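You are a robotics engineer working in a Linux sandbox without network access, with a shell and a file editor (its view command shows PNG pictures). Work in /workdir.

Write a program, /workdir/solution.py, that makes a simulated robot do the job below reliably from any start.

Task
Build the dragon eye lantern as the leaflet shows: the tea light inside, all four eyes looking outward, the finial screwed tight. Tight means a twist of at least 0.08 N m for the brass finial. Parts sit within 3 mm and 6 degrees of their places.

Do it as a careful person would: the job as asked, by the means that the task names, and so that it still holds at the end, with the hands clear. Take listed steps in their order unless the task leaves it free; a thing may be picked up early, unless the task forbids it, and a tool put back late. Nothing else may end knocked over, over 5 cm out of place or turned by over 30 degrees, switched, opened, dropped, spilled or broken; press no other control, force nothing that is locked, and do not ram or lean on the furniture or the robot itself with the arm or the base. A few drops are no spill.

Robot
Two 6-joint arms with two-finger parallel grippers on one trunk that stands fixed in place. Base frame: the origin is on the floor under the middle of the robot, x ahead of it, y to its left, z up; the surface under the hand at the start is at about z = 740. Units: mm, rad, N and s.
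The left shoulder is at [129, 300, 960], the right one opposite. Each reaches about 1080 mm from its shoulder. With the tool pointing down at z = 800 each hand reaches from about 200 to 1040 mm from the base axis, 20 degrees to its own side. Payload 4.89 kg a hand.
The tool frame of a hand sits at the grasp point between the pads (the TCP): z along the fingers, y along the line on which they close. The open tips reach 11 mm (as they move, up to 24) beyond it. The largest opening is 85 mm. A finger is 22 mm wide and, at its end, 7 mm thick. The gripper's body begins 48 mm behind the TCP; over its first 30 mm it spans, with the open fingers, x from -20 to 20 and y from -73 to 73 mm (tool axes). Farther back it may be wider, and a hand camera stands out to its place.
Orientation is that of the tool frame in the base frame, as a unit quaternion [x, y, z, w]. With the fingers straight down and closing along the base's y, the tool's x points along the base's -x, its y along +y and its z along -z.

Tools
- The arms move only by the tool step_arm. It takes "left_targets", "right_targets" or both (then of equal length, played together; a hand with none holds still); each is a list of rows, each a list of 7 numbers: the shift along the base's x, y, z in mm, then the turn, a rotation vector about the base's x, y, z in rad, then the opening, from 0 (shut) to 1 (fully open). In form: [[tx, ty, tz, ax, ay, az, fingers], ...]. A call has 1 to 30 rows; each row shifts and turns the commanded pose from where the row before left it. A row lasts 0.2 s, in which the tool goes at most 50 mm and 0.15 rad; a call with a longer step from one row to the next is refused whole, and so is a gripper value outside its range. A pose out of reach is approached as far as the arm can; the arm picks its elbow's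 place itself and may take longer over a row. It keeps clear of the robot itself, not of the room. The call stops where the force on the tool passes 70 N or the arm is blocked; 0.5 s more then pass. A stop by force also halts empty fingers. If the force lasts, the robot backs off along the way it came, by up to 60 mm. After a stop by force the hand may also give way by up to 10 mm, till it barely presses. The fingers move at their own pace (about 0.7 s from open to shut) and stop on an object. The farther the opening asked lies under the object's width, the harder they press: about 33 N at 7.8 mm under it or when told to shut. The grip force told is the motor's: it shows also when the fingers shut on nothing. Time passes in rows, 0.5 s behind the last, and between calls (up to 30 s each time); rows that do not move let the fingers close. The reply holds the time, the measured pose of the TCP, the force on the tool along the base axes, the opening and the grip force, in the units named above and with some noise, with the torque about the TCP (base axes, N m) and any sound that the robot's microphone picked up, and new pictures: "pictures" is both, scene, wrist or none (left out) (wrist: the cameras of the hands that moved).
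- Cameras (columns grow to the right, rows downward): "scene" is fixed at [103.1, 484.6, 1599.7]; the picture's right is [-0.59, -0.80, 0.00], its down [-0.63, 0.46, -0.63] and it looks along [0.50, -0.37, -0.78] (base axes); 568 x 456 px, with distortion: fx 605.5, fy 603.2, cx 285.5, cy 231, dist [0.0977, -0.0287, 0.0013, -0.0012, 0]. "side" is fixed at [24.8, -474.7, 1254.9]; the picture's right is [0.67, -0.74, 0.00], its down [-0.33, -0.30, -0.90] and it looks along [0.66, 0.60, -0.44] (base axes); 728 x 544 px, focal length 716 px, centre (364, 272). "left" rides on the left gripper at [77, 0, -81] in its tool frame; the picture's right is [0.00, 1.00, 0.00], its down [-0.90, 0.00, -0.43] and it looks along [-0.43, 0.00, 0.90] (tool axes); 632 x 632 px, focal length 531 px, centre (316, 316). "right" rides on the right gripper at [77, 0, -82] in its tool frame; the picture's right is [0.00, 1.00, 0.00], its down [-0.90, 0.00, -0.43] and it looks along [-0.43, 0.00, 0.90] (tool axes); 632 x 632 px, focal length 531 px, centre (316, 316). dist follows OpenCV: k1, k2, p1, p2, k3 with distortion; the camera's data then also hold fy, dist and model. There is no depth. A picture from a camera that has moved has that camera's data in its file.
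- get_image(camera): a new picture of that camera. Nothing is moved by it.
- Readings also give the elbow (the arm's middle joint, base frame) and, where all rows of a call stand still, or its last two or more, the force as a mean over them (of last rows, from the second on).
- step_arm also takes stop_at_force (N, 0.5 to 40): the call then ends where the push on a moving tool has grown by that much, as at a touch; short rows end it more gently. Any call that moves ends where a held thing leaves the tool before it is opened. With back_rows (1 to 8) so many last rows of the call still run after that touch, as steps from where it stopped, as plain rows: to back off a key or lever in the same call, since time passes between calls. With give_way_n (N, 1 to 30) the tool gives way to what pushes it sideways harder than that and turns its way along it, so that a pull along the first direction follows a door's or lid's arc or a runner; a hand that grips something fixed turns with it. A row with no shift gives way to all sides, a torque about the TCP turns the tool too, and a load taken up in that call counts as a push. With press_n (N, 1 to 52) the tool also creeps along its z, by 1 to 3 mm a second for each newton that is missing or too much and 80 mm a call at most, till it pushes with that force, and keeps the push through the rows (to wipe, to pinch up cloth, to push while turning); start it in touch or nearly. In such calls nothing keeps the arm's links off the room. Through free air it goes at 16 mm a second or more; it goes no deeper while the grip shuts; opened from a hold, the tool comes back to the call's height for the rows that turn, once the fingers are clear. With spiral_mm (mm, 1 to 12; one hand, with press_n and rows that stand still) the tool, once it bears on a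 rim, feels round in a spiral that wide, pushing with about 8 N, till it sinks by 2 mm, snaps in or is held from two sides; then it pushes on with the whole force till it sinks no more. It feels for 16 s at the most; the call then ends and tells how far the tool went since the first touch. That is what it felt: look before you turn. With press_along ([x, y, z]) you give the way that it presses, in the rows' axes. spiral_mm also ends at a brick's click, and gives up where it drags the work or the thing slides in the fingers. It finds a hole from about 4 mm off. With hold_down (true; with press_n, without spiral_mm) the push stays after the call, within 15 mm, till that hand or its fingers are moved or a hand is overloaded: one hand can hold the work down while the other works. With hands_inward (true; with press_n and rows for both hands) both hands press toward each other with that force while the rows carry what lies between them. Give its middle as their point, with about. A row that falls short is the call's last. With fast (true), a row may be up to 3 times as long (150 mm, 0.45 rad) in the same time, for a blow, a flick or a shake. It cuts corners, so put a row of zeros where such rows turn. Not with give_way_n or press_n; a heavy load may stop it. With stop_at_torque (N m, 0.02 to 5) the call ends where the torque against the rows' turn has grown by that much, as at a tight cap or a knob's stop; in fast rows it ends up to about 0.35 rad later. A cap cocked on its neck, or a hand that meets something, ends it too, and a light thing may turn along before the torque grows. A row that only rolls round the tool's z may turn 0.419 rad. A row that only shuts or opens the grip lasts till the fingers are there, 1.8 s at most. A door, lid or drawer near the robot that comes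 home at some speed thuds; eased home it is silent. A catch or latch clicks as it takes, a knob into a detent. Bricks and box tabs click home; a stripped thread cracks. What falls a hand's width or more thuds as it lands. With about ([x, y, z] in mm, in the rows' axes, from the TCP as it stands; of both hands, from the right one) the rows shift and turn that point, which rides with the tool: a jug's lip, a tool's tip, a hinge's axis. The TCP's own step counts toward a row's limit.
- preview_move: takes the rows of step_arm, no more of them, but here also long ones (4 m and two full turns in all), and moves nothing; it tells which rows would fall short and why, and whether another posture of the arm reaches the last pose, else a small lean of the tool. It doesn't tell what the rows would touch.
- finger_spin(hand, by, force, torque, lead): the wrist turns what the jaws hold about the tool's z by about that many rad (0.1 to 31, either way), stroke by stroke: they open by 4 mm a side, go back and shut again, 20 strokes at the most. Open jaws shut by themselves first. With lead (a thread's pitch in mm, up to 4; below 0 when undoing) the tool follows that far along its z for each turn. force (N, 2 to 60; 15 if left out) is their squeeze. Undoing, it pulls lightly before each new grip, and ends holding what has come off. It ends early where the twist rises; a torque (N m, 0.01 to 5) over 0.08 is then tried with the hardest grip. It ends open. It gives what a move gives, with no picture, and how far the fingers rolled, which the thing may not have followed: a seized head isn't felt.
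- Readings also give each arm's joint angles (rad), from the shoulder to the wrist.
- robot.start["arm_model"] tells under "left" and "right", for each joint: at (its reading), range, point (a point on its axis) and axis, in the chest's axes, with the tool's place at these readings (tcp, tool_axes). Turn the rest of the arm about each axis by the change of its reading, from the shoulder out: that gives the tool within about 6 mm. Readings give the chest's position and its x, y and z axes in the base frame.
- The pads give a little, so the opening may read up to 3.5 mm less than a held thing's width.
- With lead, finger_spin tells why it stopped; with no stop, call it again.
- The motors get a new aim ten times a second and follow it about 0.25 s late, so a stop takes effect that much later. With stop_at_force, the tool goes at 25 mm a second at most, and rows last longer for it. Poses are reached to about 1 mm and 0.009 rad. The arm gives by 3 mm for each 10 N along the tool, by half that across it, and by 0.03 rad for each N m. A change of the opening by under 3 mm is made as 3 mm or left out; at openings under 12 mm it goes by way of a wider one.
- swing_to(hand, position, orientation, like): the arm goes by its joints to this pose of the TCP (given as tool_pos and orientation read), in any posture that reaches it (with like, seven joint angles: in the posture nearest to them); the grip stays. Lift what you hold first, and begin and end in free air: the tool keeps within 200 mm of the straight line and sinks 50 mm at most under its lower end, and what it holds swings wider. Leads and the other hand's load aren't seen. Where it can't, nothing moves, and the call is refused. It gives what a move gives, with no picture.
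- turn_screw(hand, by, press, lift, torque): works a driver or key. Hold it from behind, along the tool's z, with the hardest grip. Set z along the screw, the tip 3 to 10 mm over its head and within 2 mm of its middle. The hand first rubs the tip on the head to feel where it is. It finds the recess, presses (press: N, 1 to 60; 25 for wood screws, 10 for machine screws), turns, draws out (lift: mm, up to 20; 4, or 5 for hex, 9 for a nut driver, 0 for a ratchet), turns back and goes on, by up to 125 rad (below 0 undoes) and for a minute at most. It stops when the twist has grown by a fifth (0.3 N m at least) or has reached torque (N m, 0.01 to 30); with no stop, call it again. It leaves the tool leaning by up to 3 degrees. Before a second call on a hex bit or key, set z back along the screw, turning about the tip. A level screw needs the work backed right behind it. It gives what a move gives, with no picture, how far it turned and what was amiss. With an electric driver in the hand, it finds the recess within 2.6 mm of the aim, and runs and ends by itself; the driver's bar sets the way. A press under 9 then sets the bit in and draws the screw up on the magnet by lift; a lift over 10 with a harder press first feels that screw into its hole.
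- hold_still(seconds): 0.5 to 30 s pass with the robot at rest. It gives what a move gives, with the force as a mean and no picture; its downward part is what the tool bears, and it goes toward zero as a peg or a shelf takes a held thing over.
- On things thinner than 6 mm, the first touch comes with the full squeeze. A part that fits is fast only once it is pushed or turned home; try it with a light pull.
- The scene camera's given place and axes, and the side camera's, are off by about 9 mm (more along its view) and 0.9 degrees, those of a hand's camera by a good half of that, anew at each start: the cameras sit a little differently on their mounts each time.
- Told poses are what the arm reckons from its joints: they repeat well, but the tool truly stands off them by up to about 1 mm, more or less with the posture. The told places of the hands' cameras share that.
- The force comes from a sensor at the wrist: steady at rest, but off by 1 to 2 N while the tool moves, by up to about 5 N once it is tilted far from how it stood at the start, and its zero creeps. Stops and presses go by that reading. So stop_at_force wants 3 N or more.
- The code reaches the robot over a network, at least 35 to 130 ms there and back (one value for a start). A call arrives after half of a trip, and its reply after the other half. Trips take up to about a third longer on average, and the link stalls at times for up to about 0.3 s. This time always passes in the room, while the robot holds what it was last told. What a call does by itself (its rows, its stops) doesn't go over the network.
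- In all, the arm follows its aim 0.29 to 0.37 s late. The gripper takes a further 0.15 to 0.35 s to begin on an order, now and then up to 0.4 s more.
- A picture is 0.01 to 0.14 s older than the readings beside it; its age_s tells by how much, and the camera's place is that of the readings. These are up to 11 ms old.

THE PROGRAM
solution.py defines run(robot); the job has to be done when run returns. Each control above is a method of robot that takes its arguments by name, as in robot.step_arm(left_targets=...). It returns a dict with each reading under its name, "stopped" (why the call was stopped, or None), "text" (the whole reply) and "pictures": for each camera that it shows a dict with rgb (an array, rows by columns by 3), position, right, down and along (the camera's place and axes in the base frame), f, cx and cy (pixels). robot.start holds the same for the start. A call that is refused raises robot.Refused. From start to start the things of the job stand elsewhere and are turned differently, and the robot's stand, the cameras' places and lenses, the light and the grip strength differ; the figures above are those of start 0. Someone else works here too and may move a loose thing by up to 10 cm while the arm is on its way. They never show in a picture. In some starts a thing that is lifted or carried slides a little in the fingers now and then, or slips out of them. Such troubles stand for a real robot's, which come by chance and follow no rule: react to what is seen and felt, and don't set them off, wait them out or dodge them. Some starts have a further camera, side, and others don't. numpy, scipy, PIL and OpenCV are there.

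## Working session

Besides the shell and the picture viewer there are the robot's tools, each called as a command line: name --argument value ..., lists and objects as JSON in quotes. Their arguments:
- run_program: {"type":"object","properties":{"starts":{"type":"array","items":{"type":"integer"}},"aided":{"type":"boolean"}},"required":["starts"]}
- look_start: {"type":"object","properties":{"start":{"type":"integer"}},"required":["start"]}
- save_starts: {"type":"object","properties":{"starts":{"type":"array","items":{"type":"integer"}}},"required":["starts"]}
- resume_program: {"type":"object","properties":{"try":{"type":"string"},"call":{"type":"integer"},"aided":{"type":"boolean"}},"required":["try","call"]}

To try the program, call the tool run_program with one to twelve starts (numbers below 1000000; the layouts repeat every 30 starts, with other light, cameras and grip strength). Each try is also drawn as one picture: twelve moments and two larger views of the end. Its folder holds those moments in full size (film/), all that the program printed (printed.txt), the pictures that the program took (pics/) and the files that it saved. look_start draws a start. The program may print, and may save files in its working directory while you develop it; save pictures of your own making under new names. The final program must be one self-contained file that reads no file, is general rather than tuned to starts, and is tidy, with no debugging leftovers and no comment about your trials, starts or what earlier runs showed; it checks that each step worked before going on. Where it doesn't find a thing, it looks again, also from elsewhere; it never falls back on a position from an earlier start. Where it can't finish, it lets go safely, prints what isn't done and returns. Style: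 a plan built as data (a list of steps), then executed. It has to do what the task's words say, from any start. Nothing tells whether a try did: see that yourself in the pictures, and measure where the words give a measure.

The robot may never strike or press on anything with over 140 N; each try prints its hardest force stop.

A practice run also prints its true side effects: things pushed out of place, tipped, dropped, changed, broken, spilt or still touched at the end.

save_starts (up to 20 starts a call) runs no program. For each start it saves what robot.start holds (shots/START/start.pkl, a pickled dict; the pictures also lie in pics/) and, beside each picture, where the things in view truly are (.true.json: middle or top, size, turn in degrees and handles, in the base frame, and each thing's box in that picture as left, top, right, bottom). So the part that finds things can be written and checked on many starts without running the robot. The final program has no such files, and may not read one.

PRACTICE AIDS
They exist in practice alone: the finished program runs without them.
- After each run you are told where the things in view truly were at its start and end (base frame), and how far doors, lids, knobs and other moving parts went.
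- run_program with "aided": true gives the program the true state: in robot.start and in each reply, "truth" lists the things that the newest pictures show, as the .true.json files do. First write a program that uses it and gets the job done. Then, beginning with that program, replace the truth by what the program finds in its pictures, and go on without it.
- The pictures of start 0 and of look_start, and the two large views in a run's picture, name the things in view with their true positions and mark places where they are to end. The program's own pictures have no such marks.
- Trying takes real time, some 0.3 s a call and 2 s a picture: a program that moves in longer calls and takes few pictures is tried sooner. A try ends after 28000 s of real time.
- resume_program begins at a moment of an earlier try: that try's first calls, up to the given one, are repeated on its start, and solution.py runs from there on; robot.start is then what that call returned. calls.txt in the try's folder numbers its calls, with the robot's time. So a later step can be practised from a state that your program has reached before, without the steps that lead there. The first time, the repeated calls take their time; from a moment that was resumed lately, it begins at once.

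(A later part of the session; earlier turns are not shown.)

View /workdir/runs/046_start96/film.png

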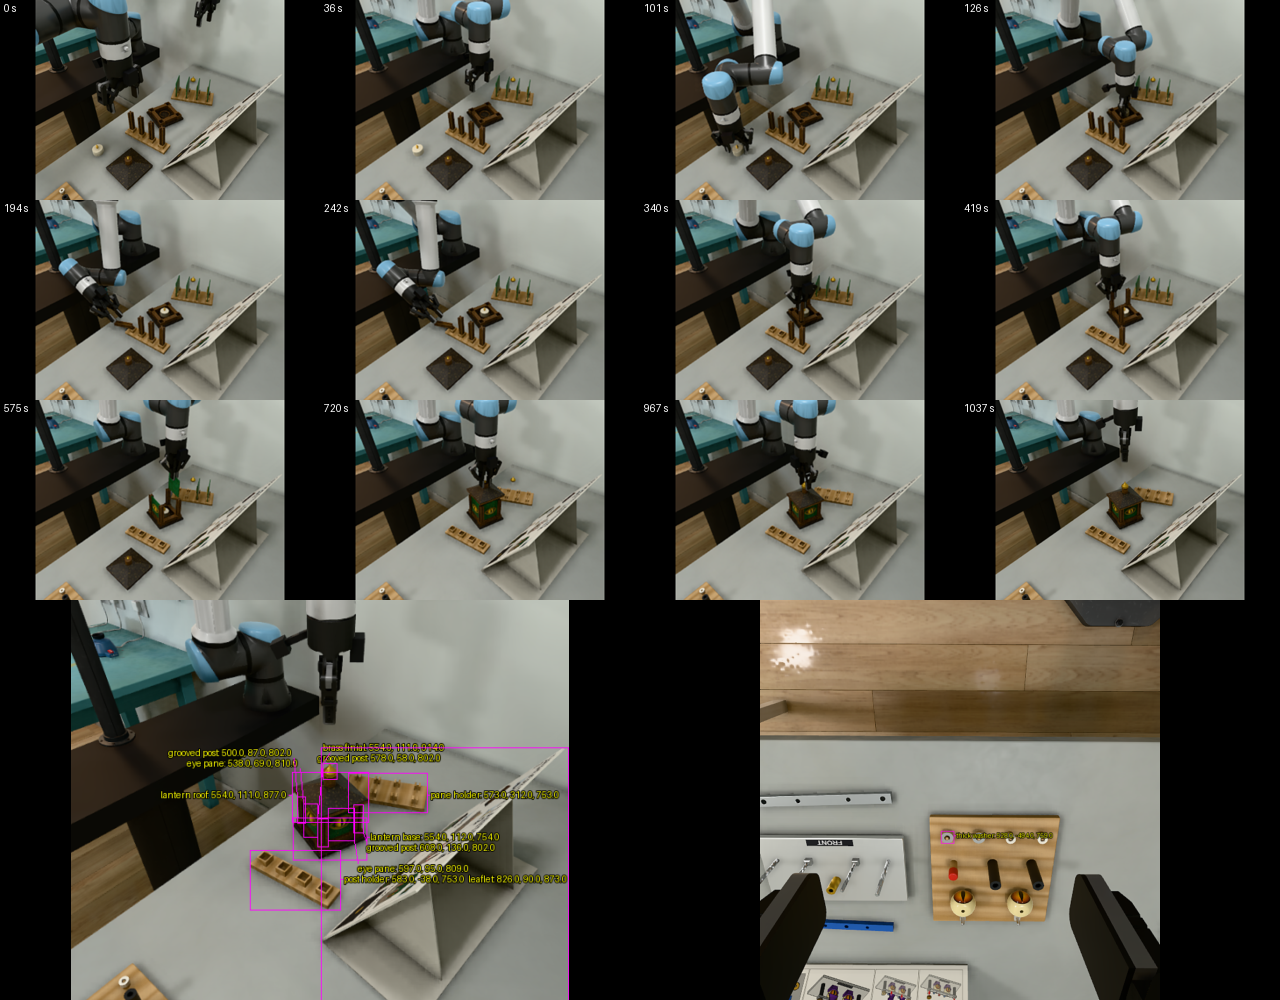

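```bash
cd /workdir && md5sum solution.py solution_046.py && cat src/[a-z]_*.py | md5sum && wc -l src/*.py && cat runs/046_start96/printed.txt && ls runs/046_start96 && cat build.sh && cat lg.sh
```

```text
9e86e178f368311b599cbe6f7e0c2c88  solution.py
9e86e178f368311b599cbe6f7e0c2c88  solution_046.py
9e86e178f368311b599cbe6f7e0c2c88  -
  226 src/a_geometry.py
  219 src/b_parts.py
  321 src/c_vision.py
  143 src/d_hand.py
  214 src/e_bench.py
  521 src/f_job.py
 1644 total
Trouble: the post slipped out of the fingers.
Trouble: the arm stopped: a pose is out of reach.
Trouble: the arm stopped: a pose is out of reach.
Trouble: the arm stopped: a pose is out of reach.
Trouble: the arm stopped: a pose is out of reach.
Trouble: the arm stopped: a pose is out of reach.
Trouble: the finial slipped out of the fingers.
The lantern is built; the finial took a twist of 0.18 N m.
calls.txt
film
film.png
pics
printed.txt
solution.py
#!/bin/bash
cd /workdir && cat src/[a-z]_*.py dev_hooks.py "$@" > solution.py && python -c "import ast;ast.parse(open('solution.py').read())"
#!/bin/bash
# lg.sh run_dir from_call to_call : compact log
awk -v a=$2 -v b=$3 '{if (match($0,/call [0-9]+/)) c=substr($0,RSTART+5,RLENGTH-5)+0; if (c>=a && c<=b) print}' /workdir/runs/$1/log.txt | grep -v unseen | sed 's/ t=[0-9.]*//; s/ \[\]$//; s/  */ /g; s/\[ /[/g; s/ \]/]/g; s/<run_path>.Trouble: //' | cut -c1-${4:-170}
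```

```bash
cd /workdir && sed -n 1,400p runs/046_start96/calls.txt | cut -c1-260 | sed -n 55,150p
```

```text
55 141.6 s step_arm
56 143.4 s step_arm
57 145.3 s step_arm
58 146.7 s step_arm
59 148.2 s step_arm
60 149.3 s step_arm
61 151.3 s step_arm
62 151.4 s get_image
63 154.8 s step_arm
64 155.0 s get_image
65 159.9 s step_arm
66 160.1 s get_image
67 183.4 s step_arm
68 183.5 s get_image
69 184.8 s step_arm
70 188.9 s step_arm
71 189.0 s get_image
72 190.8 s step_arm
73 193.9 s step_arm
74 197.3 s step_arm
75 198.9 s step_arm
76 199.1 s get_image
77 200.3 s step_arm
78 204.8 s step_arm
79 204.9 s get_image
80 206.7 s step_arm
81 209.8 s step_arm
82 213.2 s step_arm
83 214.8 s step_arm
84 214.9 s get_image
85 216.1 s step_arm
86 220.5 s step_arm
87 220.6 s get_image
88 222.3 s step_arm
89 225.9 s step_arm
90 229.4 s step_arm
91 231.1 s step_arm
92 231.2 s get_image
93 232.4 s step_arm
94 236.8 s step_arm
95 236.9 s get_image
96 238.6 s step_arm
97 242.1 s step_arm
98 245.5 s step_arm
99 247.1 s step_arm
100 247.2 s get_image
101 248.4 s step_arm
102 252.8 s step_arm
103 252.9 s get_image
104 254.6 s step_arm
105 257.8 s step_arm
106 261.1 s step_arm
107 263.0 s step_arm
108 263.2 s get_image
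109 264.4 s step_arm
110 269.0 s step_arm
111 269.1 s get_image
112 270.9 s step_arm
113 274.4 s step_arm
114 275.6 s step_arm
115 277.1 s step_arm
116 279.1 s step_arm
117 280.6 s step_arm
118 280.7 s get_image
119 287.0 s step_arm
120 287.2 s get_image
121 289.3 s step_arm
122 294.7 s step_arm
123 294.8 s get_image
124 296.9 s step_arm
125 298.1 s step_arm
126 299.2 s step_arm
127 300.4 s step_arm
128 304.4 s step_arm
129 305.9 s step_arm
130 307.7 s step_arm
131 308.8 s step_arm
132 310.6 s step_arm
133 310.7 s get_image
134 314.6 s step_arm
135 314.7 s get_image
136 315.9 s step_arm
137 319.5 s step_arm
138 320.6 s step_arm
139 322.4 s step_arm
140 324.3 s step_arm
141 325.8 s step_arm
142 326.0 s get_image
143 329.3 s step_arm
144 329.4 s get_image
145 330.7 s step_arm
146 336.1 s step_arm
147 336.2 s get_image
148 337.5 s step_arm
149 338.6 s step_arm
150 339.8 s step_arm
```

```bash
cd /workdir && cat src/d_hand.py && cat src/e_bench.py
```

```text
# ---------------------------------------------------------------- hands

STILL = np.zeros(6)


def pointing_down(position, yaw, lean=0.0):
    """The tool's pose with its camera behind it, seen in the direction yaw."""
    return shift(*position) @ spin(yaw) @ DOWN @ pitch(lean)


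class Trouble(Exception):
    """Something did not go as planned."""


class Hand:
    """One arm with its gripper and its camera."""

    WRIST_TO_TCP, WRIST_LINK, WRIST_OFFSET, FOREARM_OFFSET = 242.0, 100.0, 134.0, 127.0
    FOLD, SPAN, ROLL = 172.0, 805.0, 2.85

    def __init__(self, robot, side):
        self.robot, self.side, self.sign = robot, side, 1 if side == "left" else -1
        self.read(robot.start)
        self.grip = FULL_OPENING
        self.aim, self.settled = self.pose.copy(), 1
        model, chest = robot.start["arm_model"][side], np.transpose(robot.start["chest axes"])
        self.shoulder = robot.start["chest position"] + chest @ model["point"][0]
        tool = frame(self.pose[:3, 3], Rotation.from_matrix(chest @ np.transpose(model["tool_axes"])).as_rotvec())
        self.mount = inverse(tool) @ camera_pose(robot.start["pictures"][side])
        self.mount_error = np.eye(4)
        self.grey = View(self, robot.start["pictures"][side]).table_grey()

    def call(self, control, **arguments):
        try:
            return getattr(self.robot, control)(**arguments)
        except self.robot.Refused as refusal:
            raise Trouble(f"{control} was refused: {refusal}") from refusal

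    def read(self, reply):
        turn = Rotation.from_quat(reply[self.side + "_orientation"]).as_rotvec()
        self.pose = frame(reply[self.side + "_tool_pos"], turn)
        self.moment = np.array(reply[self.side + "_moment"])
        self.opening = reply[self.side + "_opening"]
        self.pinch = reply[self.side + "_gripper_force"]
        return reply

    def wrist(self, position, direction):
        """The tool's pose with the last joint at zero, the places of the wrist's joints, and the arm plane's normal."""
        centre = position - self.WRIST_TO_TCP * direction
        x, y, _ = centre - self.shoulder
        heading = np.arctan2(y, x) + self.sign * np.arcsin(min(self.WRIST_OFFSET / np.hypot(x, y), 1))
        across = np.array([-np.sin(heading), np.cos(heading), 0])
        link = unit(np.cross(direction, across))
        knuckle = centre - self.WRIST_LINK * link
        pose = shift(*position)
        pose[:3, :3] = np.stack([-link, np.cross(link, direction), direction], 1)
        return pose, np.array([centre, knuckle, knuckle + self.sign * self.FOREARM_OFFSET * across]), across

    def roll(self, tool):
        return yaw_of(inverse(self.wrist(tool[:3, 3], tool[:3, 2])[0]) @ tool)

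    def reaches(self, tool):
        _, joints, across = self.wrist(tool[:3, 3], tool[:3, 2])
        arm = joints[1] - self.shoulder + self.sign * self.WRIST_OFFSET * across
        return (self.FOLD < np.linalg.norm(arm) < self.SPAN and np.cross(arm, across)[2] > 120
                and joints[:, 0].min() > 170 and abs(across @ tool[:3, 2]) < 0.9 and abs(self.roll(tool)) < self.ROLL)

    def path(self, start, end, pace):
        """Poses a row apart on a straight line, along which the last joint turns evenly and so stays in its range."""
        ends = [np.r_[pose[:3, 3], pose[:3, 2], self.roll(pose)] for pose in (start, end)]
        count = int(np.linalg.norm(end[:3, 3] - start[:3, 3]) / pace) + 1
        while True:
            poses = [self.wrist(row[:3], unit(row[3:6]))[0] @ spin(row[6]) for row in np.linspace(*ends, count + 1)]
            turn = max(np.linalg.norm(step_between(a, b)[3:]) for a, b in zip(poses, poses[1:]))
            if turn < 0.145:
                return poses
            count = int(count * turn / 0.14) + 1

    def play(self, steps, **options):
        """Plays rows of shifts and turns; tells why they were stopped, if so."""
        for first in range(0, len(steps), 30):
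            rows = [[*map(float, step), self.grip / FULL_OPENING] for step in steps[first:first + 30]]
            reply = self.read(self.call("step_arm", **{self.side + "_targets": rows}, **options))
            stopped = "a pose is out of reach" if "out of reach" in reply["text"] else reply["stopped"]
            if stopped:
                self.aim, self.settled = self.pose.copy(), 0
                return stopped
        self.aim = functools.reduce(nudged, steps, self.aim)
        return None

    def steps_through(self, legs):
        """The rows for a way given as poses, each with the pace at which to go there."""
        starts = [self.aim] + [end for end, _ in legs]
        paths = [self.path(start, end, pace) for start, (end, pace) in zip(starts, legs)]
        return [step_between(a, b) for poses in paths for a, b in zip(poses, poses[1:])]

    def move(self, *targets, pace=40.0):
        """Moves through free air. The commanded pose is not told, so it is averaged from where the tool settles."""
        stopped = self.play(self.steps_through([(target, pace) for target in targets]) + [STILL])
        if not stopped:
            self.settled += 1
            self.aim = nudged(self.aim, step_between(self.aim, self.pose) / min(self.settled, 5))
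        return stopped

    def home_in(self, target, point):
        """Comes down the last few millimetres to a pose, steering a point that rides with the tool by the readings."""
        stopped = self.move(shift(z=4.5) @ target, pace=3)
        for gain in 1.0, 0.6, 0.5:
            miss = apply(target, point) - apply(self.pose, point)
            stopped = stopped or self.play([np.r_[gain * miss[:2], -1.5, 0, 0, 0], STILL])
        return stopped

    def feel(self, legs, force):
        """Moves till the tool meets something."""
        return self.play(self.steps_through(legs), stop_at_force=force)

    def set_grip(self, width):
        self.grip = float(np.clip(width, 0, FULL_OPENING))
        self.play([STILL, STILL])

    def twist(self, angle):
        """Turns clockwise about the vertical; tells the torque against that, as a mean of a few readings."""
        torques = []
        for step in np.r_[0, 0, 0, -angle * Z], STILL, STILL, STILL, STILL:
            self.play([step])
            torques.append(self.moment[2])
        return np.mean(torques[1:])

    def spin_on(self, angle, torque):
        """Turns a screw down, stroke by stroke; tells why that ended early, if so."""
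        reply = self.read(self.call("finger_spin", hand=self.side, by=angle, force=15, torque=torque, lead=THREAD))
        self.aim, self.settled, self.grip = self.pose.copy(), 0, self.opening
        return reply["stopped"]

    def look(self):
        return View(self, self.call("get_image", camera=self.side)["pictures"][self.side])

    def aimed_at(self, point, yaw, distance, lean=0.0):
        """The tool's pose that puts a point in the middle of the picture."""
        pose = pointing_down((0, 0, 0), yaw, lean)
        return shift(*(point - apply(pose @ self.mount, (0, 0, distance)))) @ pose


# ---------------------------------------------------------------- what is known about the table

CELLS = grid(range(350, 950, 10), range(-400, 640, 10), (TABLE,))
PLACES = grid(range(380, 1100, 98), range(-380, 640, 98), (0,))
AROUND = grid((-98, 0, 98), (-98, 0, 98), (0,))
RISES = {PANE: (0, 6, 12, 20, 30), ROOF: (0, 4, 8), FINIAL: (0, 2.5, 5, 7.5)}


class Bench:
    """The things on the table, the wall at its left, and which cells are bare (-1) or under something unknown (1)."""

    def __init__(self):
        self.things = []
        self.clutter = np.zeros(len(CELLS), int)
        self.wall = 720.0

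    def add(self, kind):
        """A thing that is still to be found, with the parts that it carries."""
        thing = Thing(kind, shift(600, 150, TABLE))
        self.things += [thing] + [Thing(kind.carries, thing.pose @ slot, thing, slot) for slot in kind.slots]
        thing.lost = True
        return thing

    def first(self, kind):
        return next(thing for thing in self.things if thing.kind is kind)

    def riders(self, host):
        return [thing for thing in self.things if thing.host is host]

    def others(self, *apart):
        """The things whose places are known, apart from these."""
        return [thing for thing in self.things
                if thing not in apart and not thing.lost and not (thing.host and thing.host.lost)]

    def whole(self, thing):
        """The shape of a thing together with what sits in it."""
        return joined([(t.shape, inverse(thing.pose) @ t.pose) for t in [thing] + self.riders(thing)])

    def move(self, thing, pose):
        change = pose @ inverse(thing.pose)
        for moved in [thing] + self.riders(thing):
            moved.pose = change @ moved.pose

    def fit(self, thing, views):
        """Fits a thing to the views from where it is believed to be, and corrects that if it suits."""
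        if thing.host:
            fit = self.fit_seated(thing, views, thing.host, thing.seat)
        elif lean_of(thing.pose) < 1e-6:
            fit = self.fit_standing(thing, views)
        else:
            fit = best_fit(views, thing.shape, [thing.pose], LOOSE, self.others(thing))
        if fit.good:
            self.move(thing, fit.pose)
        return fit

    def fit_standing(self, thing, views):
        """Fits a thing that stands on the table; where that is not convincing, it may have been shifted."""
        start, riders = at_height(thing.pose, TABLE), self.riders(thing)
        fit = best_fit(views, thing.shape, [start], LEVEL, self.others(thing))
        if fit.good and fit.support > 0.7:
            return fit
        whole, others = self.whole(thing), self.others(thing, *riders)
        if riders:
            with_riders = best_fit(views, whole, [start], LEVEL, others)
            fit = fit.or_better(with_riders) if fit.good else with_riders
        if fit.seen:
            nearby = search(views, whole, [start @ spin(turn) for turn in (0, 0.2, -0.2)], AROUND, others)
            shifted = best_fit(views, whole, [pose for _, pose in nearby[:3]], LEVEL, others)
            if shifted.good and shifted.support > max(fit.support + 0.12, 0.6):
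                return shifted
        return fit

    def fit_seated(self, part, views, host, seat):
        """Fits a part in a seat, where it may lean, be shifted or stand too high."""
        leans = (0, -PANE_LEAN, -2 * PANE_LEAN) if host.kind is PANE_HOLDER else (0,)
        rises = RISES.get(part.kind, (0,)) if host.kind is BASE else (0,)
        starts = [host.pose @ seat @ tilt(lean) @ shift(z=rise) for lean in leans for rise in rises]
        if host.kind is PANE_HOLDER:
            offset = views[0].foot_offset(starts[0], [])
            slides = (0, 6, -6, 12, -12, 18, -18) if part.lost else (offset * (abs(offset) < 6),)
            starts = [start @ shift(x=slide) for slide in slides for start in starts]
        if part.kind is POST and part.lost:
            starts += [starts[0] @ turn @ shift(y=1.2, z=1) @ tilt(0.17) @ inverse(turn) for turn in ROUND[::3]]
        return best_fit(views, part.shape, starts, SEATED, self.others(part))

    def candidates(self, thing, views, places, tumbled=False):
        """Scores and poses at which the thing may be, by its colours."""
        rests = thing.kind.rests(thing.kind.tilts + thing.kind.leans if tumbled else UPRIGHT)
        if self.riders(thing):
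            rests = [rest @ like for rest in rests for like in thing.kind.likes]
        return search(views, self.whole(thing), rests, places, self.others(thing), tumbled)

    def vacant(self, host, seats):
        taken = [thing.seat for thing in self.riders(host)]
        return [seat for seat in seats if not any(seat is other for other in taken)]

    def spot_seated(self, part, views, berths, bar):
        """Searches the views for a lost part in the berths, each a host and a seat; if astray, it counts as loose."""
        fits = [(self.fit_seated(part, views, host, seat), host, seat) for host, seat in berths]
        for fit, host, seat in sorted(fits, key=lambda found: -found[0].merit)[:1]:
            if fit.good and fit.merit > bar:
                part.pose, part.host, part.seat, part.lost = fit.pose, host, seat, False
                if part.astray:
                    part.host = part.seat = None
        return not part.lost

    def hovers(self, thing, pose, room):
        """Whether a thing at this pose keeps this much room from the table and from all other things."""
        return (lowest(thing.shape, pose) > TABLE + room
                and all(gap(thing.shape, pose, other.shape, other.pose, room) >= room for other in self.others(thing)))

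    def landed(self, thing, pose):
        while self.hovers(thing, pose, 1):
            pose = shift(z=-2) @ pose
        return pose

    def guesses(self, thing, views, places, tumbled):
        """Sets of poses at which a lost thing may be: upright, below its last pose, on its side, or on something."""
        def likely(height, lying):
            return [pose for score, pose in self.candidates(thing, views, places + height * Z, lying) if score > 0.3]

        yield likely(0, False)[:4], LEVEL
        if tumbled:
            asides = grid((0, -8, 8), (0, -8, 8), (0,))
            yield [self.landed(thing, shift(*aside) @ thing.pose) for aside in asides], LOOSE
            poses, centre = likely(0, True), thing.shape.points.mean(0)
            yield poses, LOOSE
            rests = thing.kind.rests(thing.kind.tilts)
            yield [shift(*apply(pose - rest, centre)[:2]) @ rest for pose in poses[:1] for rest in rests], LOOSE
            for height in SILL, (SILL + EAVES) / 2, EAVES:
                yield likely(height, True), LOOSE

    def spot(self, thing, views, places, bar=0.0, tumbled=False):
        """Searches the views for a lost thing near the places; the merit of its fit has to reach the bar."""
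        best, wide = Fit(thing.pose), FAR[1:] if thing.kind is LEAFLET else WIDE
        for starts, slack in self.guesses(thing, views, places, tumbled):
            if starts:
                fit = best_fit(views, self.whole(thing), starts, np.multiply(slack, 2), self.others(thing), wide=wide)
                rests = lowest(thing.shape, fit.pose) > TABLE - 4 and not self.hovers(thing, fit.pose, 6)
                if fit.good and fit.merit > best.merit + 0.08 and rests:
                    best = fit
            if best.edges > 0.8:
                break
        if best.good and best.merit > bar:
            self.move(thing, best.pose)
            thing.lost = False
            for each in [thing] + self.riders(thing):
                self.fit(each, views)
        return not thing.lost

    def note_clutter(self, views):
        for view in views:
            seen = np.flatnonzero(view.shows(CELLS, []))
            x, y = view.project(CELLS[seen]).astype(int).T
            bare = cv2.morphologyEx(view.colours[BARE].astype(np.uint8), cv2.MORPH_CLOSE, np.ones((9, 9), np.uint8))
            self.clutter[seen] = np.where(view.open_pixels(self.others())[y, x], np.where(bare[y, x], -1, 1),
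                                          np.minimum(self.clutter[seen], 0))

    def note_wall(self, views):
        """The wall stands just beyond the table's left edge, which is the first long line that the views show there."""
        for y in range(560, 712, 2):
            line, contrasts = grid(range(420, 900, 10), (y,), (TABLE,)), []
            for view in views:
                points = line[view.shows(line, [])]
                pixels = view.project(points)
                if len(points):
                    contrasts += list(view.find_edges(pixels, unit(view.project(points + Y) - pixels), 2)[1])
            if len(contrasts) <= 12 or np.percentile(contrasts, 40) > 14:
                break
        self.wall = y + 8

    def free_spots(self, part):
        """A few places on the bare table with the most room for a part, far from each other."""
        def apart(cells, point):
            return np.linalg.norm(cells[:, :2] - point[:2], axis=1)

        taken = [CELLS[self.clutter != -1]] + [apply(t.pose, t.shape.wire[::4]) for t in self.others(part)]
        taken += [CELLS[apart(CELLS, t.middle) < t.shape.radius + 60] for t in self.things if t.lost]
        x, y, _ = CELLS.T
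        cells = CELLS[(x > 370 + part.shape.radius) & (apart(CELLS, (130, 300)) < 680)
                      & (y > -180) & (y < self.wall - 130)]
        room = KDTree(np.concatenate(taken)[:, :2]).query(cells[:, :2])[0] - apart(part.shape.points, (0, 0)).max()
        spots = []
        while len(spots) < 4 and room.max() > 10:
            spots.append(cells[np.argmax(np.minimum(room, 90) - apart(cells, (550, 250)) / 20)] * (1, 1, 0))
            room[apart(cells, spots[-1]) < 90] = 0
        return spots

    def room(self, hand, tool, opening, part, held=None):
        """The least distance of the hand, its wrist and a part held in it from everything else."""
        joints, shape = hand.wrist(tool[:3, 3], tool[:3, 2])[1], hand_shape(round(opening))
        leftmost = max(joints[:, 1].max() + JOINT_RADIUS, apply(tool, shape.points)[:, 1].max())
        room = min(25, joints[:, 2].min() - JOINT_RADIUS - TABLE, self.wall - leftmost)
        for thing in self.others(part):
            from_joints = thing.shape.distance(apply(inverse(thing.pose), joints), JOINT_RADIUS + 25) - JOINT_RADIUS
            room = min(gap(shape, tool, thing.shape, thing.pose, room), from_joints)
            if held is not None:
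                room = gap(part.shape, tool @ held, thing.shape, thing.pose, room)
            if room < 0:
                break
        return room

    def strain(self, hand, tool, opening, part):
        """How awkward a pose of the hand is; infinite where it is out of reach or too tight."""
        if tool[2, 2] > -0.5 or abs(tool[2, 1]) > 0.75 or not all(hand.reaches(shift(z=z) @ tool) for z in (0, 130)):
            return np.inf
        room = self.room(hand, tool, opening, part)
        if room < 1:
            return np.inf
        unknown = np.concatenate([CELLS[self.clutter == 1] + height * Z for height in (8, 30, 55)])
        unknown = max(hand_shape(round(opening)).distance(apply(inverse(tool), unknown), 25), 0)
        return 12 / (room + 1) + 6 / (unknown + 1) + 0.3 * abs(hand.roll(tool)) + 5 * abs(tool[2, 1])
```

```bash
cd /workdir && cat src/f_job.py
```

```text
# ---------------------------------------------------------------- the job


@dataclass
class Step:
    """Fits parts of one kind. Each meets the lantern at mouth above its seat, where the guides, if any, take it in.

    It is in when it meets force within play of its seat. peek is how far the hand stands aside to see past the part.
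    """
    part: Kind
    seats: list
    mouth: float
    force: float
    play: float
    guide: Kind = None
    peek: float = 0.0
    screwed: bool = False

    def way_in(self, lift):
        """Heights above the seat, each with its pace: slowly into the mouth, and onto the seat or down to lift."""
        if self.screwed:
            return [(-3, 1.0)]
        inside = max(self.mouth - 5, lift)
        return [(inside, 1.2), (min(inside, lift + 4), 8), (lift or -5 - self.force / 2, 1.2)]


EAVES = FLOOR + POST_LENGTH
PLAN = [
    Step(LIGHT, [shift(z=FLOOR)], mouth=SILL - FLOOR, force=5, play=2),
    Step(POST, [turn @ shift(PITCH, PITCH, FLOOR) for turn in SQUARE], mouth=SILL - FLOOR, force=10, play=5),
    Step(PANE, [turn @ shift(0, -PITCH, SILL) for turn in SQUARE], mouth=EAVES - SILL, force=7, play=11, guide=POST),
    Step(ROOF, [shift(z=EAVES - SKIRT)], mouth=SKIRT, force=7, play=3, guide=POST, peek=34),
    Step(FINIAL, [shift(z=EAVES - SKIRT + NECK)], mouth=STUD - NECK, force=3, play=1.5, guide=ROOF, screwed=True),
]
RETURNS = [Step(POST, POST_SLOTS, mouth=SLOT_DEPTH, force=5, play=5),
           Step(PANE, PANE_SLOTS, mouth=SLOT_DEPTH, force=5, play=6)]
TIGHT = 0.08
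SCREWED_HOME = 2.2
PATIENCE = 8

OVERHEAD = TABLE + EAVES + 16
PARKED = pointing_down((350, -480, 1100), 0)
STATIONS = [pointing_down((x, y, 1080), 0)
            for x, y in ((450, 400), (680, 400), (680, 130), (640, -110), (450, -130), (450, 130))]
VANTAGES = [(0, 0), (1.2, 0.44), (-1.2, 0.44), (1.2, 0), (-1.2, 0), (0, 0.44),
            (-0.6, -0.2), (0.6, -0.2), (0, -0.4), (-1.0, -0.4)]
DITHERS = [(0, 0), (0, 0), (0.8, 0.8), (-0.8, -0.8), (0.8, -0.8), (-0.8, 0.8)]


def off_table(tool, width):
    """A grip's pose, drawn back so far that the shut fingers clear the table."""
    sunk = TABLE + 0.8 - lowest(hand_shape(round(width), fingers_only=True), tool)
    return tool @ shift(z=-max(sunk, 0) / max(-tool[2, 2], 0.3))


def cheapest(options):
    return min(options, key=lambda option: option[0], default=(np.inf,))


class Builder:
    def __init__(self, robot):
        self.hand, self.bench = Hand(robot, "left"), Bench()
        self.leaflet, self.base = self.bench.add(LEAFLET), self.bench.add(BASE)
        for kind in PANE_HOLDER, POST_HOLDER, ROOF, LIGHT, FINIAL:
            self.bench.add(kind)
        self.load = self.held = self.width = self.source = None
        self.oriented, self.twist = False, None

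    # ------------------------------------------------------------ moving

    def holding(self):
        return max(self.width - 3.5, 2) < self.hand.opening < self.width + 3 and self.hand.pinch > 2

    def check(self, stopped):
        if self.load and not self.holding():
            raise Trouble(f"the {self.load.kind.name} slipped out of the fingers")
        if stopped:
            raise Trouble(f"the arm stopped: {stopped}")

    def go(self, *targets, pace=40.0):
        self.check(self.hand.move(*targets, pace=pace))

    def lower(self, target):
        """Goes down among the things, and stops at a touch."""
        self.go(at_height(target, self.hand.aim[2, 3]), pace=10)
        self.check(self.hand.feel([(target, 4)], 6))

    def overhead(self, tool, extra=0.0):
        """The pose, raised till hand and load clear the tallest loose thing."""
        bottom = lowest(hand_shape(0), tool)
        if self.load:
            bottom = min(bottom, lowest(self.load.shape, tool @ self.held))
        return shift(z=max(OVERHEAD + extra - bottom, 0)) @ tool

    def room(self, tool):
        return self.bench.room(self.hand, tool, FULL_OPENING, self.load, self.held)

    def travel(self, target):
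        """Goes up, across and down; where a straight crossing is not clear, higher or nearer to the robot."""
        enough = min(8, self.room(self.overhead(self.hand.aim)) - 2, max(self.room(self.overhead(target)) - 2, 0))
        for extra, back in itertools.product((0, 30, 60, 110), (0, 130)):
            route = [self.overhead(pose, extra) for pose in (self.hand.aim, target)]
            if back:
                route[1:1] = [shift(x=-np.clip(pose[0, 3] - 480, 0, back)) @ pose for pose in route]
            crossing = (pose for a, b in zip(route, route[1:]) for pose in self.hand.path(a, b, 30)[1:-1])
            if all(self.room(pose) > enough for pose in crossing):
                return self.go(*route, target)
        raise Trouble("there is no free way for the arm")

    # ------------------------------------------------------------ looking

    def look(self):
        view = self.hand.look()
        if self.load:
            self.load.pose = view.tool @ self.held
        return view

    def look_from(self, poses, count):
        """Views from the first of the poses that the hand can take."""
        views = []
        for pose in map(self.overhead, poses):
            if len(views) < count and self.hand.reaches(pose) and self.room(pose) > 8:
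                self.travel(pose)
                views.append(self.look())
        if not views:
            raise Trouble("the camera cannot be brought into place")
        return views

    def look_round(self, point, distance, count):
        poses = [self.hand.aimed_at(point, yaw, distance + 60 * lean, lean) for yaw, lean in VANTAGES]
        return self.look_from(poses, count)

    def survey(self):
        return self.look_from([shift(x=-back) @ station for back in (0, 60) for station in STATIONS], len(STATIONS))

    def get_bearings(self):
        """Finds everything, and learns at the base how the camera sits on the hand."""
        views = self.survey()
        self.base.lost = True
        for thing in self.leaflet, self.base:
            score, pose = self.bench.candidates(thing, views, PLACES)[0]
            thing.pose, thing.lost = pose, score < 0.6
        if self.base.lost:
            raise Trouble("the base is not in sight")
        close = self.look_round(apply(self.base.pose, (0, 0, 25)), 245, 5)
        fit = fit_camera(close, self.base.shape, self.base.pose)
        if len(close) < 3 or fit.edges < 0.72:
            self.hand.mount_error = np.eye(4)
            raise Trouble("the views of the base do not agree")
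        self.base.pose = fit.pose
        self.bench.note_wall(views)
        self.leaflet.lost = True
        for thing in self.bench.things:
            if thing.lost:
                self.bench.spot(thing, views, PLACES)
        if self.leaflet.lost:
            self.bench.things.remove(self.leaflet)
        self.bench.note_clutter(views)
        self.oriented = True

    def find(self, thing):
        """Looks for a lost thing, first about its last place and then all over the table."""
        def is_near(point):
            with contextlib.suppress(Trouble):
                views = self.look_round(np.r_[point[:2], TABLE + 20], 350, 3)
                if (self.bench.spot_seated(thing, views, berths, bar - 0.15)
                        or self.bench.spot(thing, views, AROUND + point * (1, 1, 0), bar, tumbled)):
                    self.bench.note_clutter(views)
            return not thing.lost

        thing.host = thing.seat = None
        berths = [(host, seat) for host, step in self.berths(thing.kind)
                  for seat in self.bench.vacant(host, step.seats)]
        tumbled, bar = bool(thing.kind.grips), 1.45 - 0.06 * thing.vain_searches
        if is_near(thing.middle):
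            return
        tried = []
        for score, pose in self.bench.candidates(thing, self.survey(), PLACES, tumbled):
            point = apply(pose, thing.shape.middle)
            if score > 0.3 and point[0] > TABLE_FRONT and all(np.linalg.norm(point - other) > 60 for other in tried):
                if is_near(point):
                    return
                tried.append(point)
        thing.vain_searches += 1
        raise Trouble(f"the {thing.kind.name} is nowhere to be seen")

    def sight(self, view, *things):
        """Corrects the places of the things that a view shows; one that should show and does not is lost.

        Where a thing was moved, the way that was planned for the hand may no longer be free.
        """
        for thing in things:
            believed = thing.middle
            fit = self.bench.fit(thing, [view])
            if fit.seen and not fit.good or thing.astray:
                thing.lost = True
                raise Trouble(f"the {thing.kind.name} is not where it should be")
            if not thing.host and np.linalg.norm(thing.middle - believed) > 6:
                raise Trouble(f"the {thing.kind.name} was moved")

    def sight_load(self, view):
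        """Measures how the part sits in the fingers, where it may have slid or swung."""
        part, others = self.load, self.bench.others(self.load)
        pads = view.tool @ shift(z=tip_reach(self.width) - 8)
        slides = sorted(np.arange(-3, 22, 1.5), key=abs)
        rolls = (0, 0.07, -0.07) if part.kind is ROOF else (0,)
        slack = 0.8, 0.5, 4, 0.008, 0.012, max(*rolls, 0.006)

        def moved(slide, swing=0.0, roll=0.0):
            return shift(z=-slide) @ pads @ pitch(swing) @ spin(roll) @ inverse(pads) @ view.tool @ self.held

        def foot_swing(slide):
            offset = view.foot_offset(moved(slide), others) if part.kind is PANE else 0
            return offset * (inverse(pads) @ part.pose)[0, 0] / np.linalg.norm((part.pose - pads)[:3, 3])

        likely = sorted(((slide, foot_swing(slide)) for slide in slides), key=lambda guess: abs(guess[1]))
        for guesses in likely, [(slide, swing) for swing in (0, 0.05, -0.05, 0.1, -0.1, 0.2, -0.2) for slide in slides]:
            starts = [moved(*guess, roll) for roll in rolls for guess in guesses]
            fit = best_fit([view], part.shape, starts, slack, others, pads, enough=0.85)
            if fit.good and fit.telling > 0.45:
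                break
        if not fit.good:
            raise Trouble(f"the {part.kind.name} does not sit right in the fingers")
        part.pose, self.held = fit.pose, inverse(view.tool) @ fit.pose

    # ------------------------------------------------------------ choosing

    def best_pick(self, part, pose, grip):
        """The cost, the like and the opening with which a part at this pose is best taken in this grip."""
        options = []
        for like, margin in itertools.product(part.kind.likes, (8, 4)):
            tool, opening = pose @ like @ grip.tool, min(grip.width + 2 * margin, FULL_OPENING)
            drawn_back = np.linalg.norm((off_table(tool, grip.width) - tool)[:3, 3])
            if drawn_back < 14:
                strain = self.bench.strain(self.hand, off_table(tool, grip.width), opening, part)
                options.append((strain + 12 / margin + drawn_back / 5, like, opening))
        return cheapest(options)

    def best_put(self, part, held, width, goals):
        """The cost, the goal's index, the like and the height above the goal at which a held part is best let go."""
        options = []
        for (index, goal), like in itertools.product(enumerate(goals), part.kind.likes):
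            for lift in (0, 3, 30, 38) if part.kind is PANE else (0, 3):
                tool = shift(z=lift) @ goal @ like @ inverse(held)
                if lowest(hand_shape(round(width)), tool) > TABLE + 0.3:
                    strain = self.bench.strain(self.hand, tool, width + 8, part)
                    if np.isfinite(strain):
                        options.append((strain + min(lift, 5), index, like, lift))
                        break
        return cheapest(options)

    def best_grip(self, part, pose, goals, fitting):
        """The cost and the grip with which a part is best brought from a pose to one of the goals."""
        best = np.inf, None
        for grip in sorted(part.kind.grips, key=lambda grip: grip.cost):
            if (grip.fits or not fitting) and grip.cost + 3 < best[0]:
                cost = grip.cost + self.best_pick(part, pose, grip)[0]
                if cost < best[0]:
                    cost += self.best_put(part, inverse(grip.tool), grip.width, goals)[0]
                    best = cheapest([best, (cost, grip)])
        return best

    def berths(self, kind):
        """The things that have seats for a kind of part, each with the step that puts it there."""
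        holders = [(thing, step) for thing in self.bench.things for step in RETURNS
                   if thing.kind.carries is step.part is kind]
        return [(self.base, step) for step in PLAN if step.part is kind] + holders

    # ------------------------------------------------------------ handling

    def pick(self, part, grip):
        _, like, opening = self.best_pick(part, part.pose, grip)

        def tool():
            return off_table(part.pose @ like @ grip.tool, grip.width)

        def above():
            top = apply(part.pose, part.shape.points)[:, 2].max()
            return shift(z=top + 10 - lowest(hand_shape(round(opening)), tool())) @ tool()

        watched = [part.host, part] if part.host else [part]
        self.hand.grip = opening
        self.travel(self.overhead(above()))
        self.sight(self.look(), *watched)
        if self.hand.aim[2, 3] > above()[2, 3] + 25:
            self.lower(above())
            self.sight(self.look(), *watched)
        self.lower(tool())
        self.go(tool())
        self.hand.set_grip(grip.width - part.kind.squeeze)
        astray = (inverse(self.hand.pose) @ tool())[:3, 3] * (1, 0, 1)
        self.load, self.width, self.held = part, grip.width, shift(*astray) @ inverse(tool()) @ part.pose @ like
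        self.source = [] if part.host else [part.pose]
        part.host = part.seat = None
        self.check(None)
        self.go(shift(z=20) @ self.hand.aim, pace=5)
        self.go(self.overhead(self.hand.aim))
        view = self.look()
        self.sight_load(view)
        if part.kind is PANE and view.eye_votes(part.pose @ spin(np.pi)) > view.eye_votes(part.pose):
            self.held = self.held @ spin(np.pi)

    def put(self, host, step):
        """Lowers the load into a vacant seat of the host, and tells which."""
        part, seats = self.load, self.bench.vacant(host, step.seats)
        cost, *choice = self.best_put(part, self.held, self.width, [host.pose @ seat for seat in seats])
        if np.isinf(cost):
            raise Trouble(f"the {part.kind.name} cannot be fitted as it is held")
        index, like, lift = choice
        seat = seats[index]
        guides = [thing for thing in self.bench.riders(host)
                  if thing.kind is step.guide and np.linalg.norm((thing.seat - seat)[:2, 3]) < 65]
        lift = step.mouth - 3.5 if step.screwed else lift

        def tool(height, dither=(0, 0)):
            """The guides may lean, so that the way in lies beside the seat."""
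            leans = [apply(g.pose - host.pose @ g.seat, g.shape.high * Z) * (1, 1, 0) for g in guides]
            aside = (np.mean(leans, 0) if leans else 0) + np.r_[dither, 0]
            offset = aside * np.clip(height / step.mouth, 0.5, 1) + height * Z
            return shift(*offset) @ host.pose @ seat @ like @ inverse(self.held)

        def is_in():
            return -5 < self.hand.pose[2, 3] - tool(lift)[2, 3] < step.play

        def take_aim():
            view = self.look()
            self.sight_load(view)
            self.sight(view, host)
            for guide in guides:
                self.bench.fit(guide, [view])

        for attempt, dither in enumerate(DITHERS):
            self.travel(self.overhead(tool(step.mouth + 18)) @ shift(x=-step.peek))
            take_aim()
            self.lower(tool(step.mouth + 9))
            take_aim()
            entry = tool(step.mouth + 3, dither)
            self.check(self.hand.home_in(entry, (self.held @ inverse(like))[:3, 3]))
            legs = [(tool(height, dither) @ inverse(entry) @ self.hand.aim, pace) for height, pace in step.way_in(lift)]
            self.hand.feel(legs, step.force + attempt)
            self.check(None)
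            if not is_in():
                self.sight_load(self.look())
            if is_in():
                return seat
            self.go(shift(z=step.mouth + 10 + tool(0)[2, 3] - self.hand.aim[2, 3]) @ self.hand.aim, pace=8)
        raise Trouble(f"the {part.kind.name} does not go in")

    def release(self):
        part, self.load, self.held = self.load, None, None
        self.hand.set_grip(self.width + 8)
        self.go(shift(z=30) @ self.hand.aim, pace=8)
        self.go(self.overhead(shift(z=10) @ self.hand.aim))
        return part

    def set_down(self, goals):
        """Sets the load on the table at one of these poses."""
        part = self.load
        cost, *choice = self.best_put(part, self.held, self.width, goals)
        if np.isinf(cost):
            raise Trouble(f"there is no place to set the {part.kind.name} down")
        index, like, _ = choice
        goal = goals[index] @ like
        self.travel(self.overhead(goal @ inverse(self.held)))
        self.lower(shift(z=15) @ goal @ inverse(self.held))
        self.hand.feel([(shift(z=-6) @ goal @ inverse(self.held), 1.5)], 4)
        self.check(None)
        part.pose = goal
        self.release()

    def stage(self, part, goals):
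        """Moves a part to a pose from which it can be fitted, or else to a more upright one; tells whether it did."""
        spots = self.bench.free_spots(part)
        poses = [shift(*spot) @ rest for rest in part.kind.rests(part.kind.tilts) for spot in spots]
        ready = (pose for pose in poses if np.isfinite(self.best_grip(part, pose, goals, True)[0]))
        for pose in itertools.chain(ready, (pose for pose in poses if lean_of(pose) < lean_of(part.pose) - 0.4)):
            cost, grip = self.best_grip(part, part.pose, [pose], False)
            if np.isfinite(cost):
                self.pick(part, grip)
                self.set_down([pose])
                return True
        return False

    def on_stud(self, rise):
        """The tool's pose for holding the finial this far above its seat, with the wrist free to turn clockwise."""
        tool = pointing_down(apply(self.bench.first(ROOF).pose, (0, 0, NECK + rise + FINIAL.grips[0].tool[2, 3])), 0)
        return tool @ spin(-1 - self.hand.roll(tool))

    def finial_rise(self):
        """Looks down between the open fingers to see how far the finial stands above its seat."""
        finial = self.bench.first(FINIAL)
        self.hand.grip = FINIAL.grips[0].width + 12
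        self.go(at_height(self.hand.aim, self.on_stud(26)[2, 3]))
        self.sight(self.look(), self.base, self.bench.first(ROOF), finial)
        return finial.off_seat[2]

    def tighten(self):
        """Turns the finial on slowly, to well over the twist that is asked for; tells the greatest twist felt."""
        hand = self.hand
        self.go(self.on_stud(0), pace=3)
        hand.set_grip(0)
        hand.feel([(shift(z=-3) @ hand.aim, 1)], 15)
        zero, twists = hand.twist(0), [0.0]
        while len(twists) < 40 and twists[-1] < 2.1 * TIGHT:
            twists.append(hand.twist(0.022) - zero)
        hand.twist(-0.05)
        hand.feel([(shift(z=3) @ hand.aim, 1)], 15)
        hand.set_grip(FINIAL.grips[0].width + 12)
        return max(twists)

    def screw_down(self):
        """Spins the finial down its stud till it bears on the roof, and tightens it."""
        self.travel(self.on_stud(26))
        bears = False
        for _ in range(8):
            rise = self.finial_rise()
            if bears and rise < SCREWED_HOME:
                break
            self.go(self.on_stud(max(rise, 0)), pace=3)
            bears = self.hand.spin_on(12, 0.07)
        else:
            raise Trouble("the finial does not screw down")
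        twist = self.tighten()
        if self.finial_rise() > SCREWED_HOME or twist < 1.4 * TIGHT:
            raise Trouble("the finial does not get tight")
        self.twist = twist
        self.go(shift(z=100) @ self.hand.aim)

    def seat_load(self, host, step):
        seat = self.put(host, step)
        part = self.release()
        part.pose, part.host, part.seat = host.pose @ seat, host, seat
        if not step.screwed:
            self.hand.set_grip(FULL_OPENING)
            view = self.look()
            self.sight(view, host, part)
            for other in self.bench.riders(host):
                if other.kind is step.guide:
                    self.bench.fit(other, [view])

    def advance(self, step):
        """Makes one move towards the end of a step."""
        seats = self.bench.vacant(self.base, step.seats)
        if self.load and self.load.kind is not step.part:
            return self.put_away()
        if not seats:
            return self.screw_down()
        if self.load:
            return self.seat_load(self.base, step)
        goals = [self.base.pose @ seat for seat in seats]
        loose = [thing for thing in self.bench.things if thing.kind is step.part and thing.host is not self.base]
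        for part in sorted(loose, key=lambda thing: (thing.host is not None, thing.middle[0])):
            cost, grip = self.best_grip(part, part.pose, goals, True)
            if np.isfinite(cost):
                return self.pick(part, grip)
            if self.stage(part, goals):
                return None
        self.bench.note_clutter(self.survey())
        raise Trouble(f"the {step.part.name} cannot be taken where it lies")

    def put_away(self):
        """Puts the load into its holder, on a free spot of the table, or back where it was taken."""
        for host, step in self.berths(self.load.kind)[1:] if self.load else ():
            with contextlib.suppress(Trouble):
                return self.seat_load(host, step)
        if self.load:
            self.check(None)
            rests = self.load.kind.rests(UPRIGHT)
            goals = [shift(*spot) @ rest for spot in self.bench.free_spots(self.load) for rest in rests]
            cost = self.best_put(self.load, self.held, self.width, goals)[0]
            self.set_down(goals if np.isfinite(cost) else self.source)

    def recover(self):
        """A part that slipped is lost, and the hand goes up. It keeps its load for a search, but not the bulky roof."""
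        if self.load and not self.holding():
            self.load.pose, self.load.lost = self.hand.pose @ self.held, True
            self.load = self.held = None
            self.hand.set_grip(self.width + 8)
        self.hand.move(self.overhead(self.hand.aim), pace=10)
        if self.load is self.bench.first(ROOF) or not any(thing.lost for thing in self.bench.things):
            self.put_away()

    def give_up(self):
        """Lets go of the load in a proper place or, failing that, on whatever lies below."""
        for action in self.recover, self.put_away:
            with contextlib.suppress(Trouble):
                action()
        if self.load:
            self.hand.feel([(at_height(self.hand.aim, TABLE), 4)], 4)
            with contextlib.suppress(Trouble):
                self.release()

    def open_steps(self):
        return [step for step in PLAN if self.bench.vacant(self.base, step.seats) or step.screwed and not self.twist]

    def build(self):
        setbacks = collections.Counter()
        while max(setbacks.values(), default=0) < PATIENCE:
            try:
                if setbacks:
                    self.recover()
                if not self.oriented:
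                    self.get_bearings()
                for thing in self.bench.things:
                    if thing.lost:
                        self.find(thing)
                while self.open_steps():
                    self.advance(self.open_steps()[0])
                return print(f"The lantern is built; the finial took a twist of {self.twist:.2f} N m.")
            except Trouble as trouble:
                print(f"Trouble: {trouble}.")
                setbacks[len(self.bench.riders(self.base))] += 1
        self.give_up()
        print("Not done:", ", ".join(step.part.name for step in self.open_steps()))


def run(robot):
    Hand(robot, "right").move(PARKED)
    Builder(robot).build()
```

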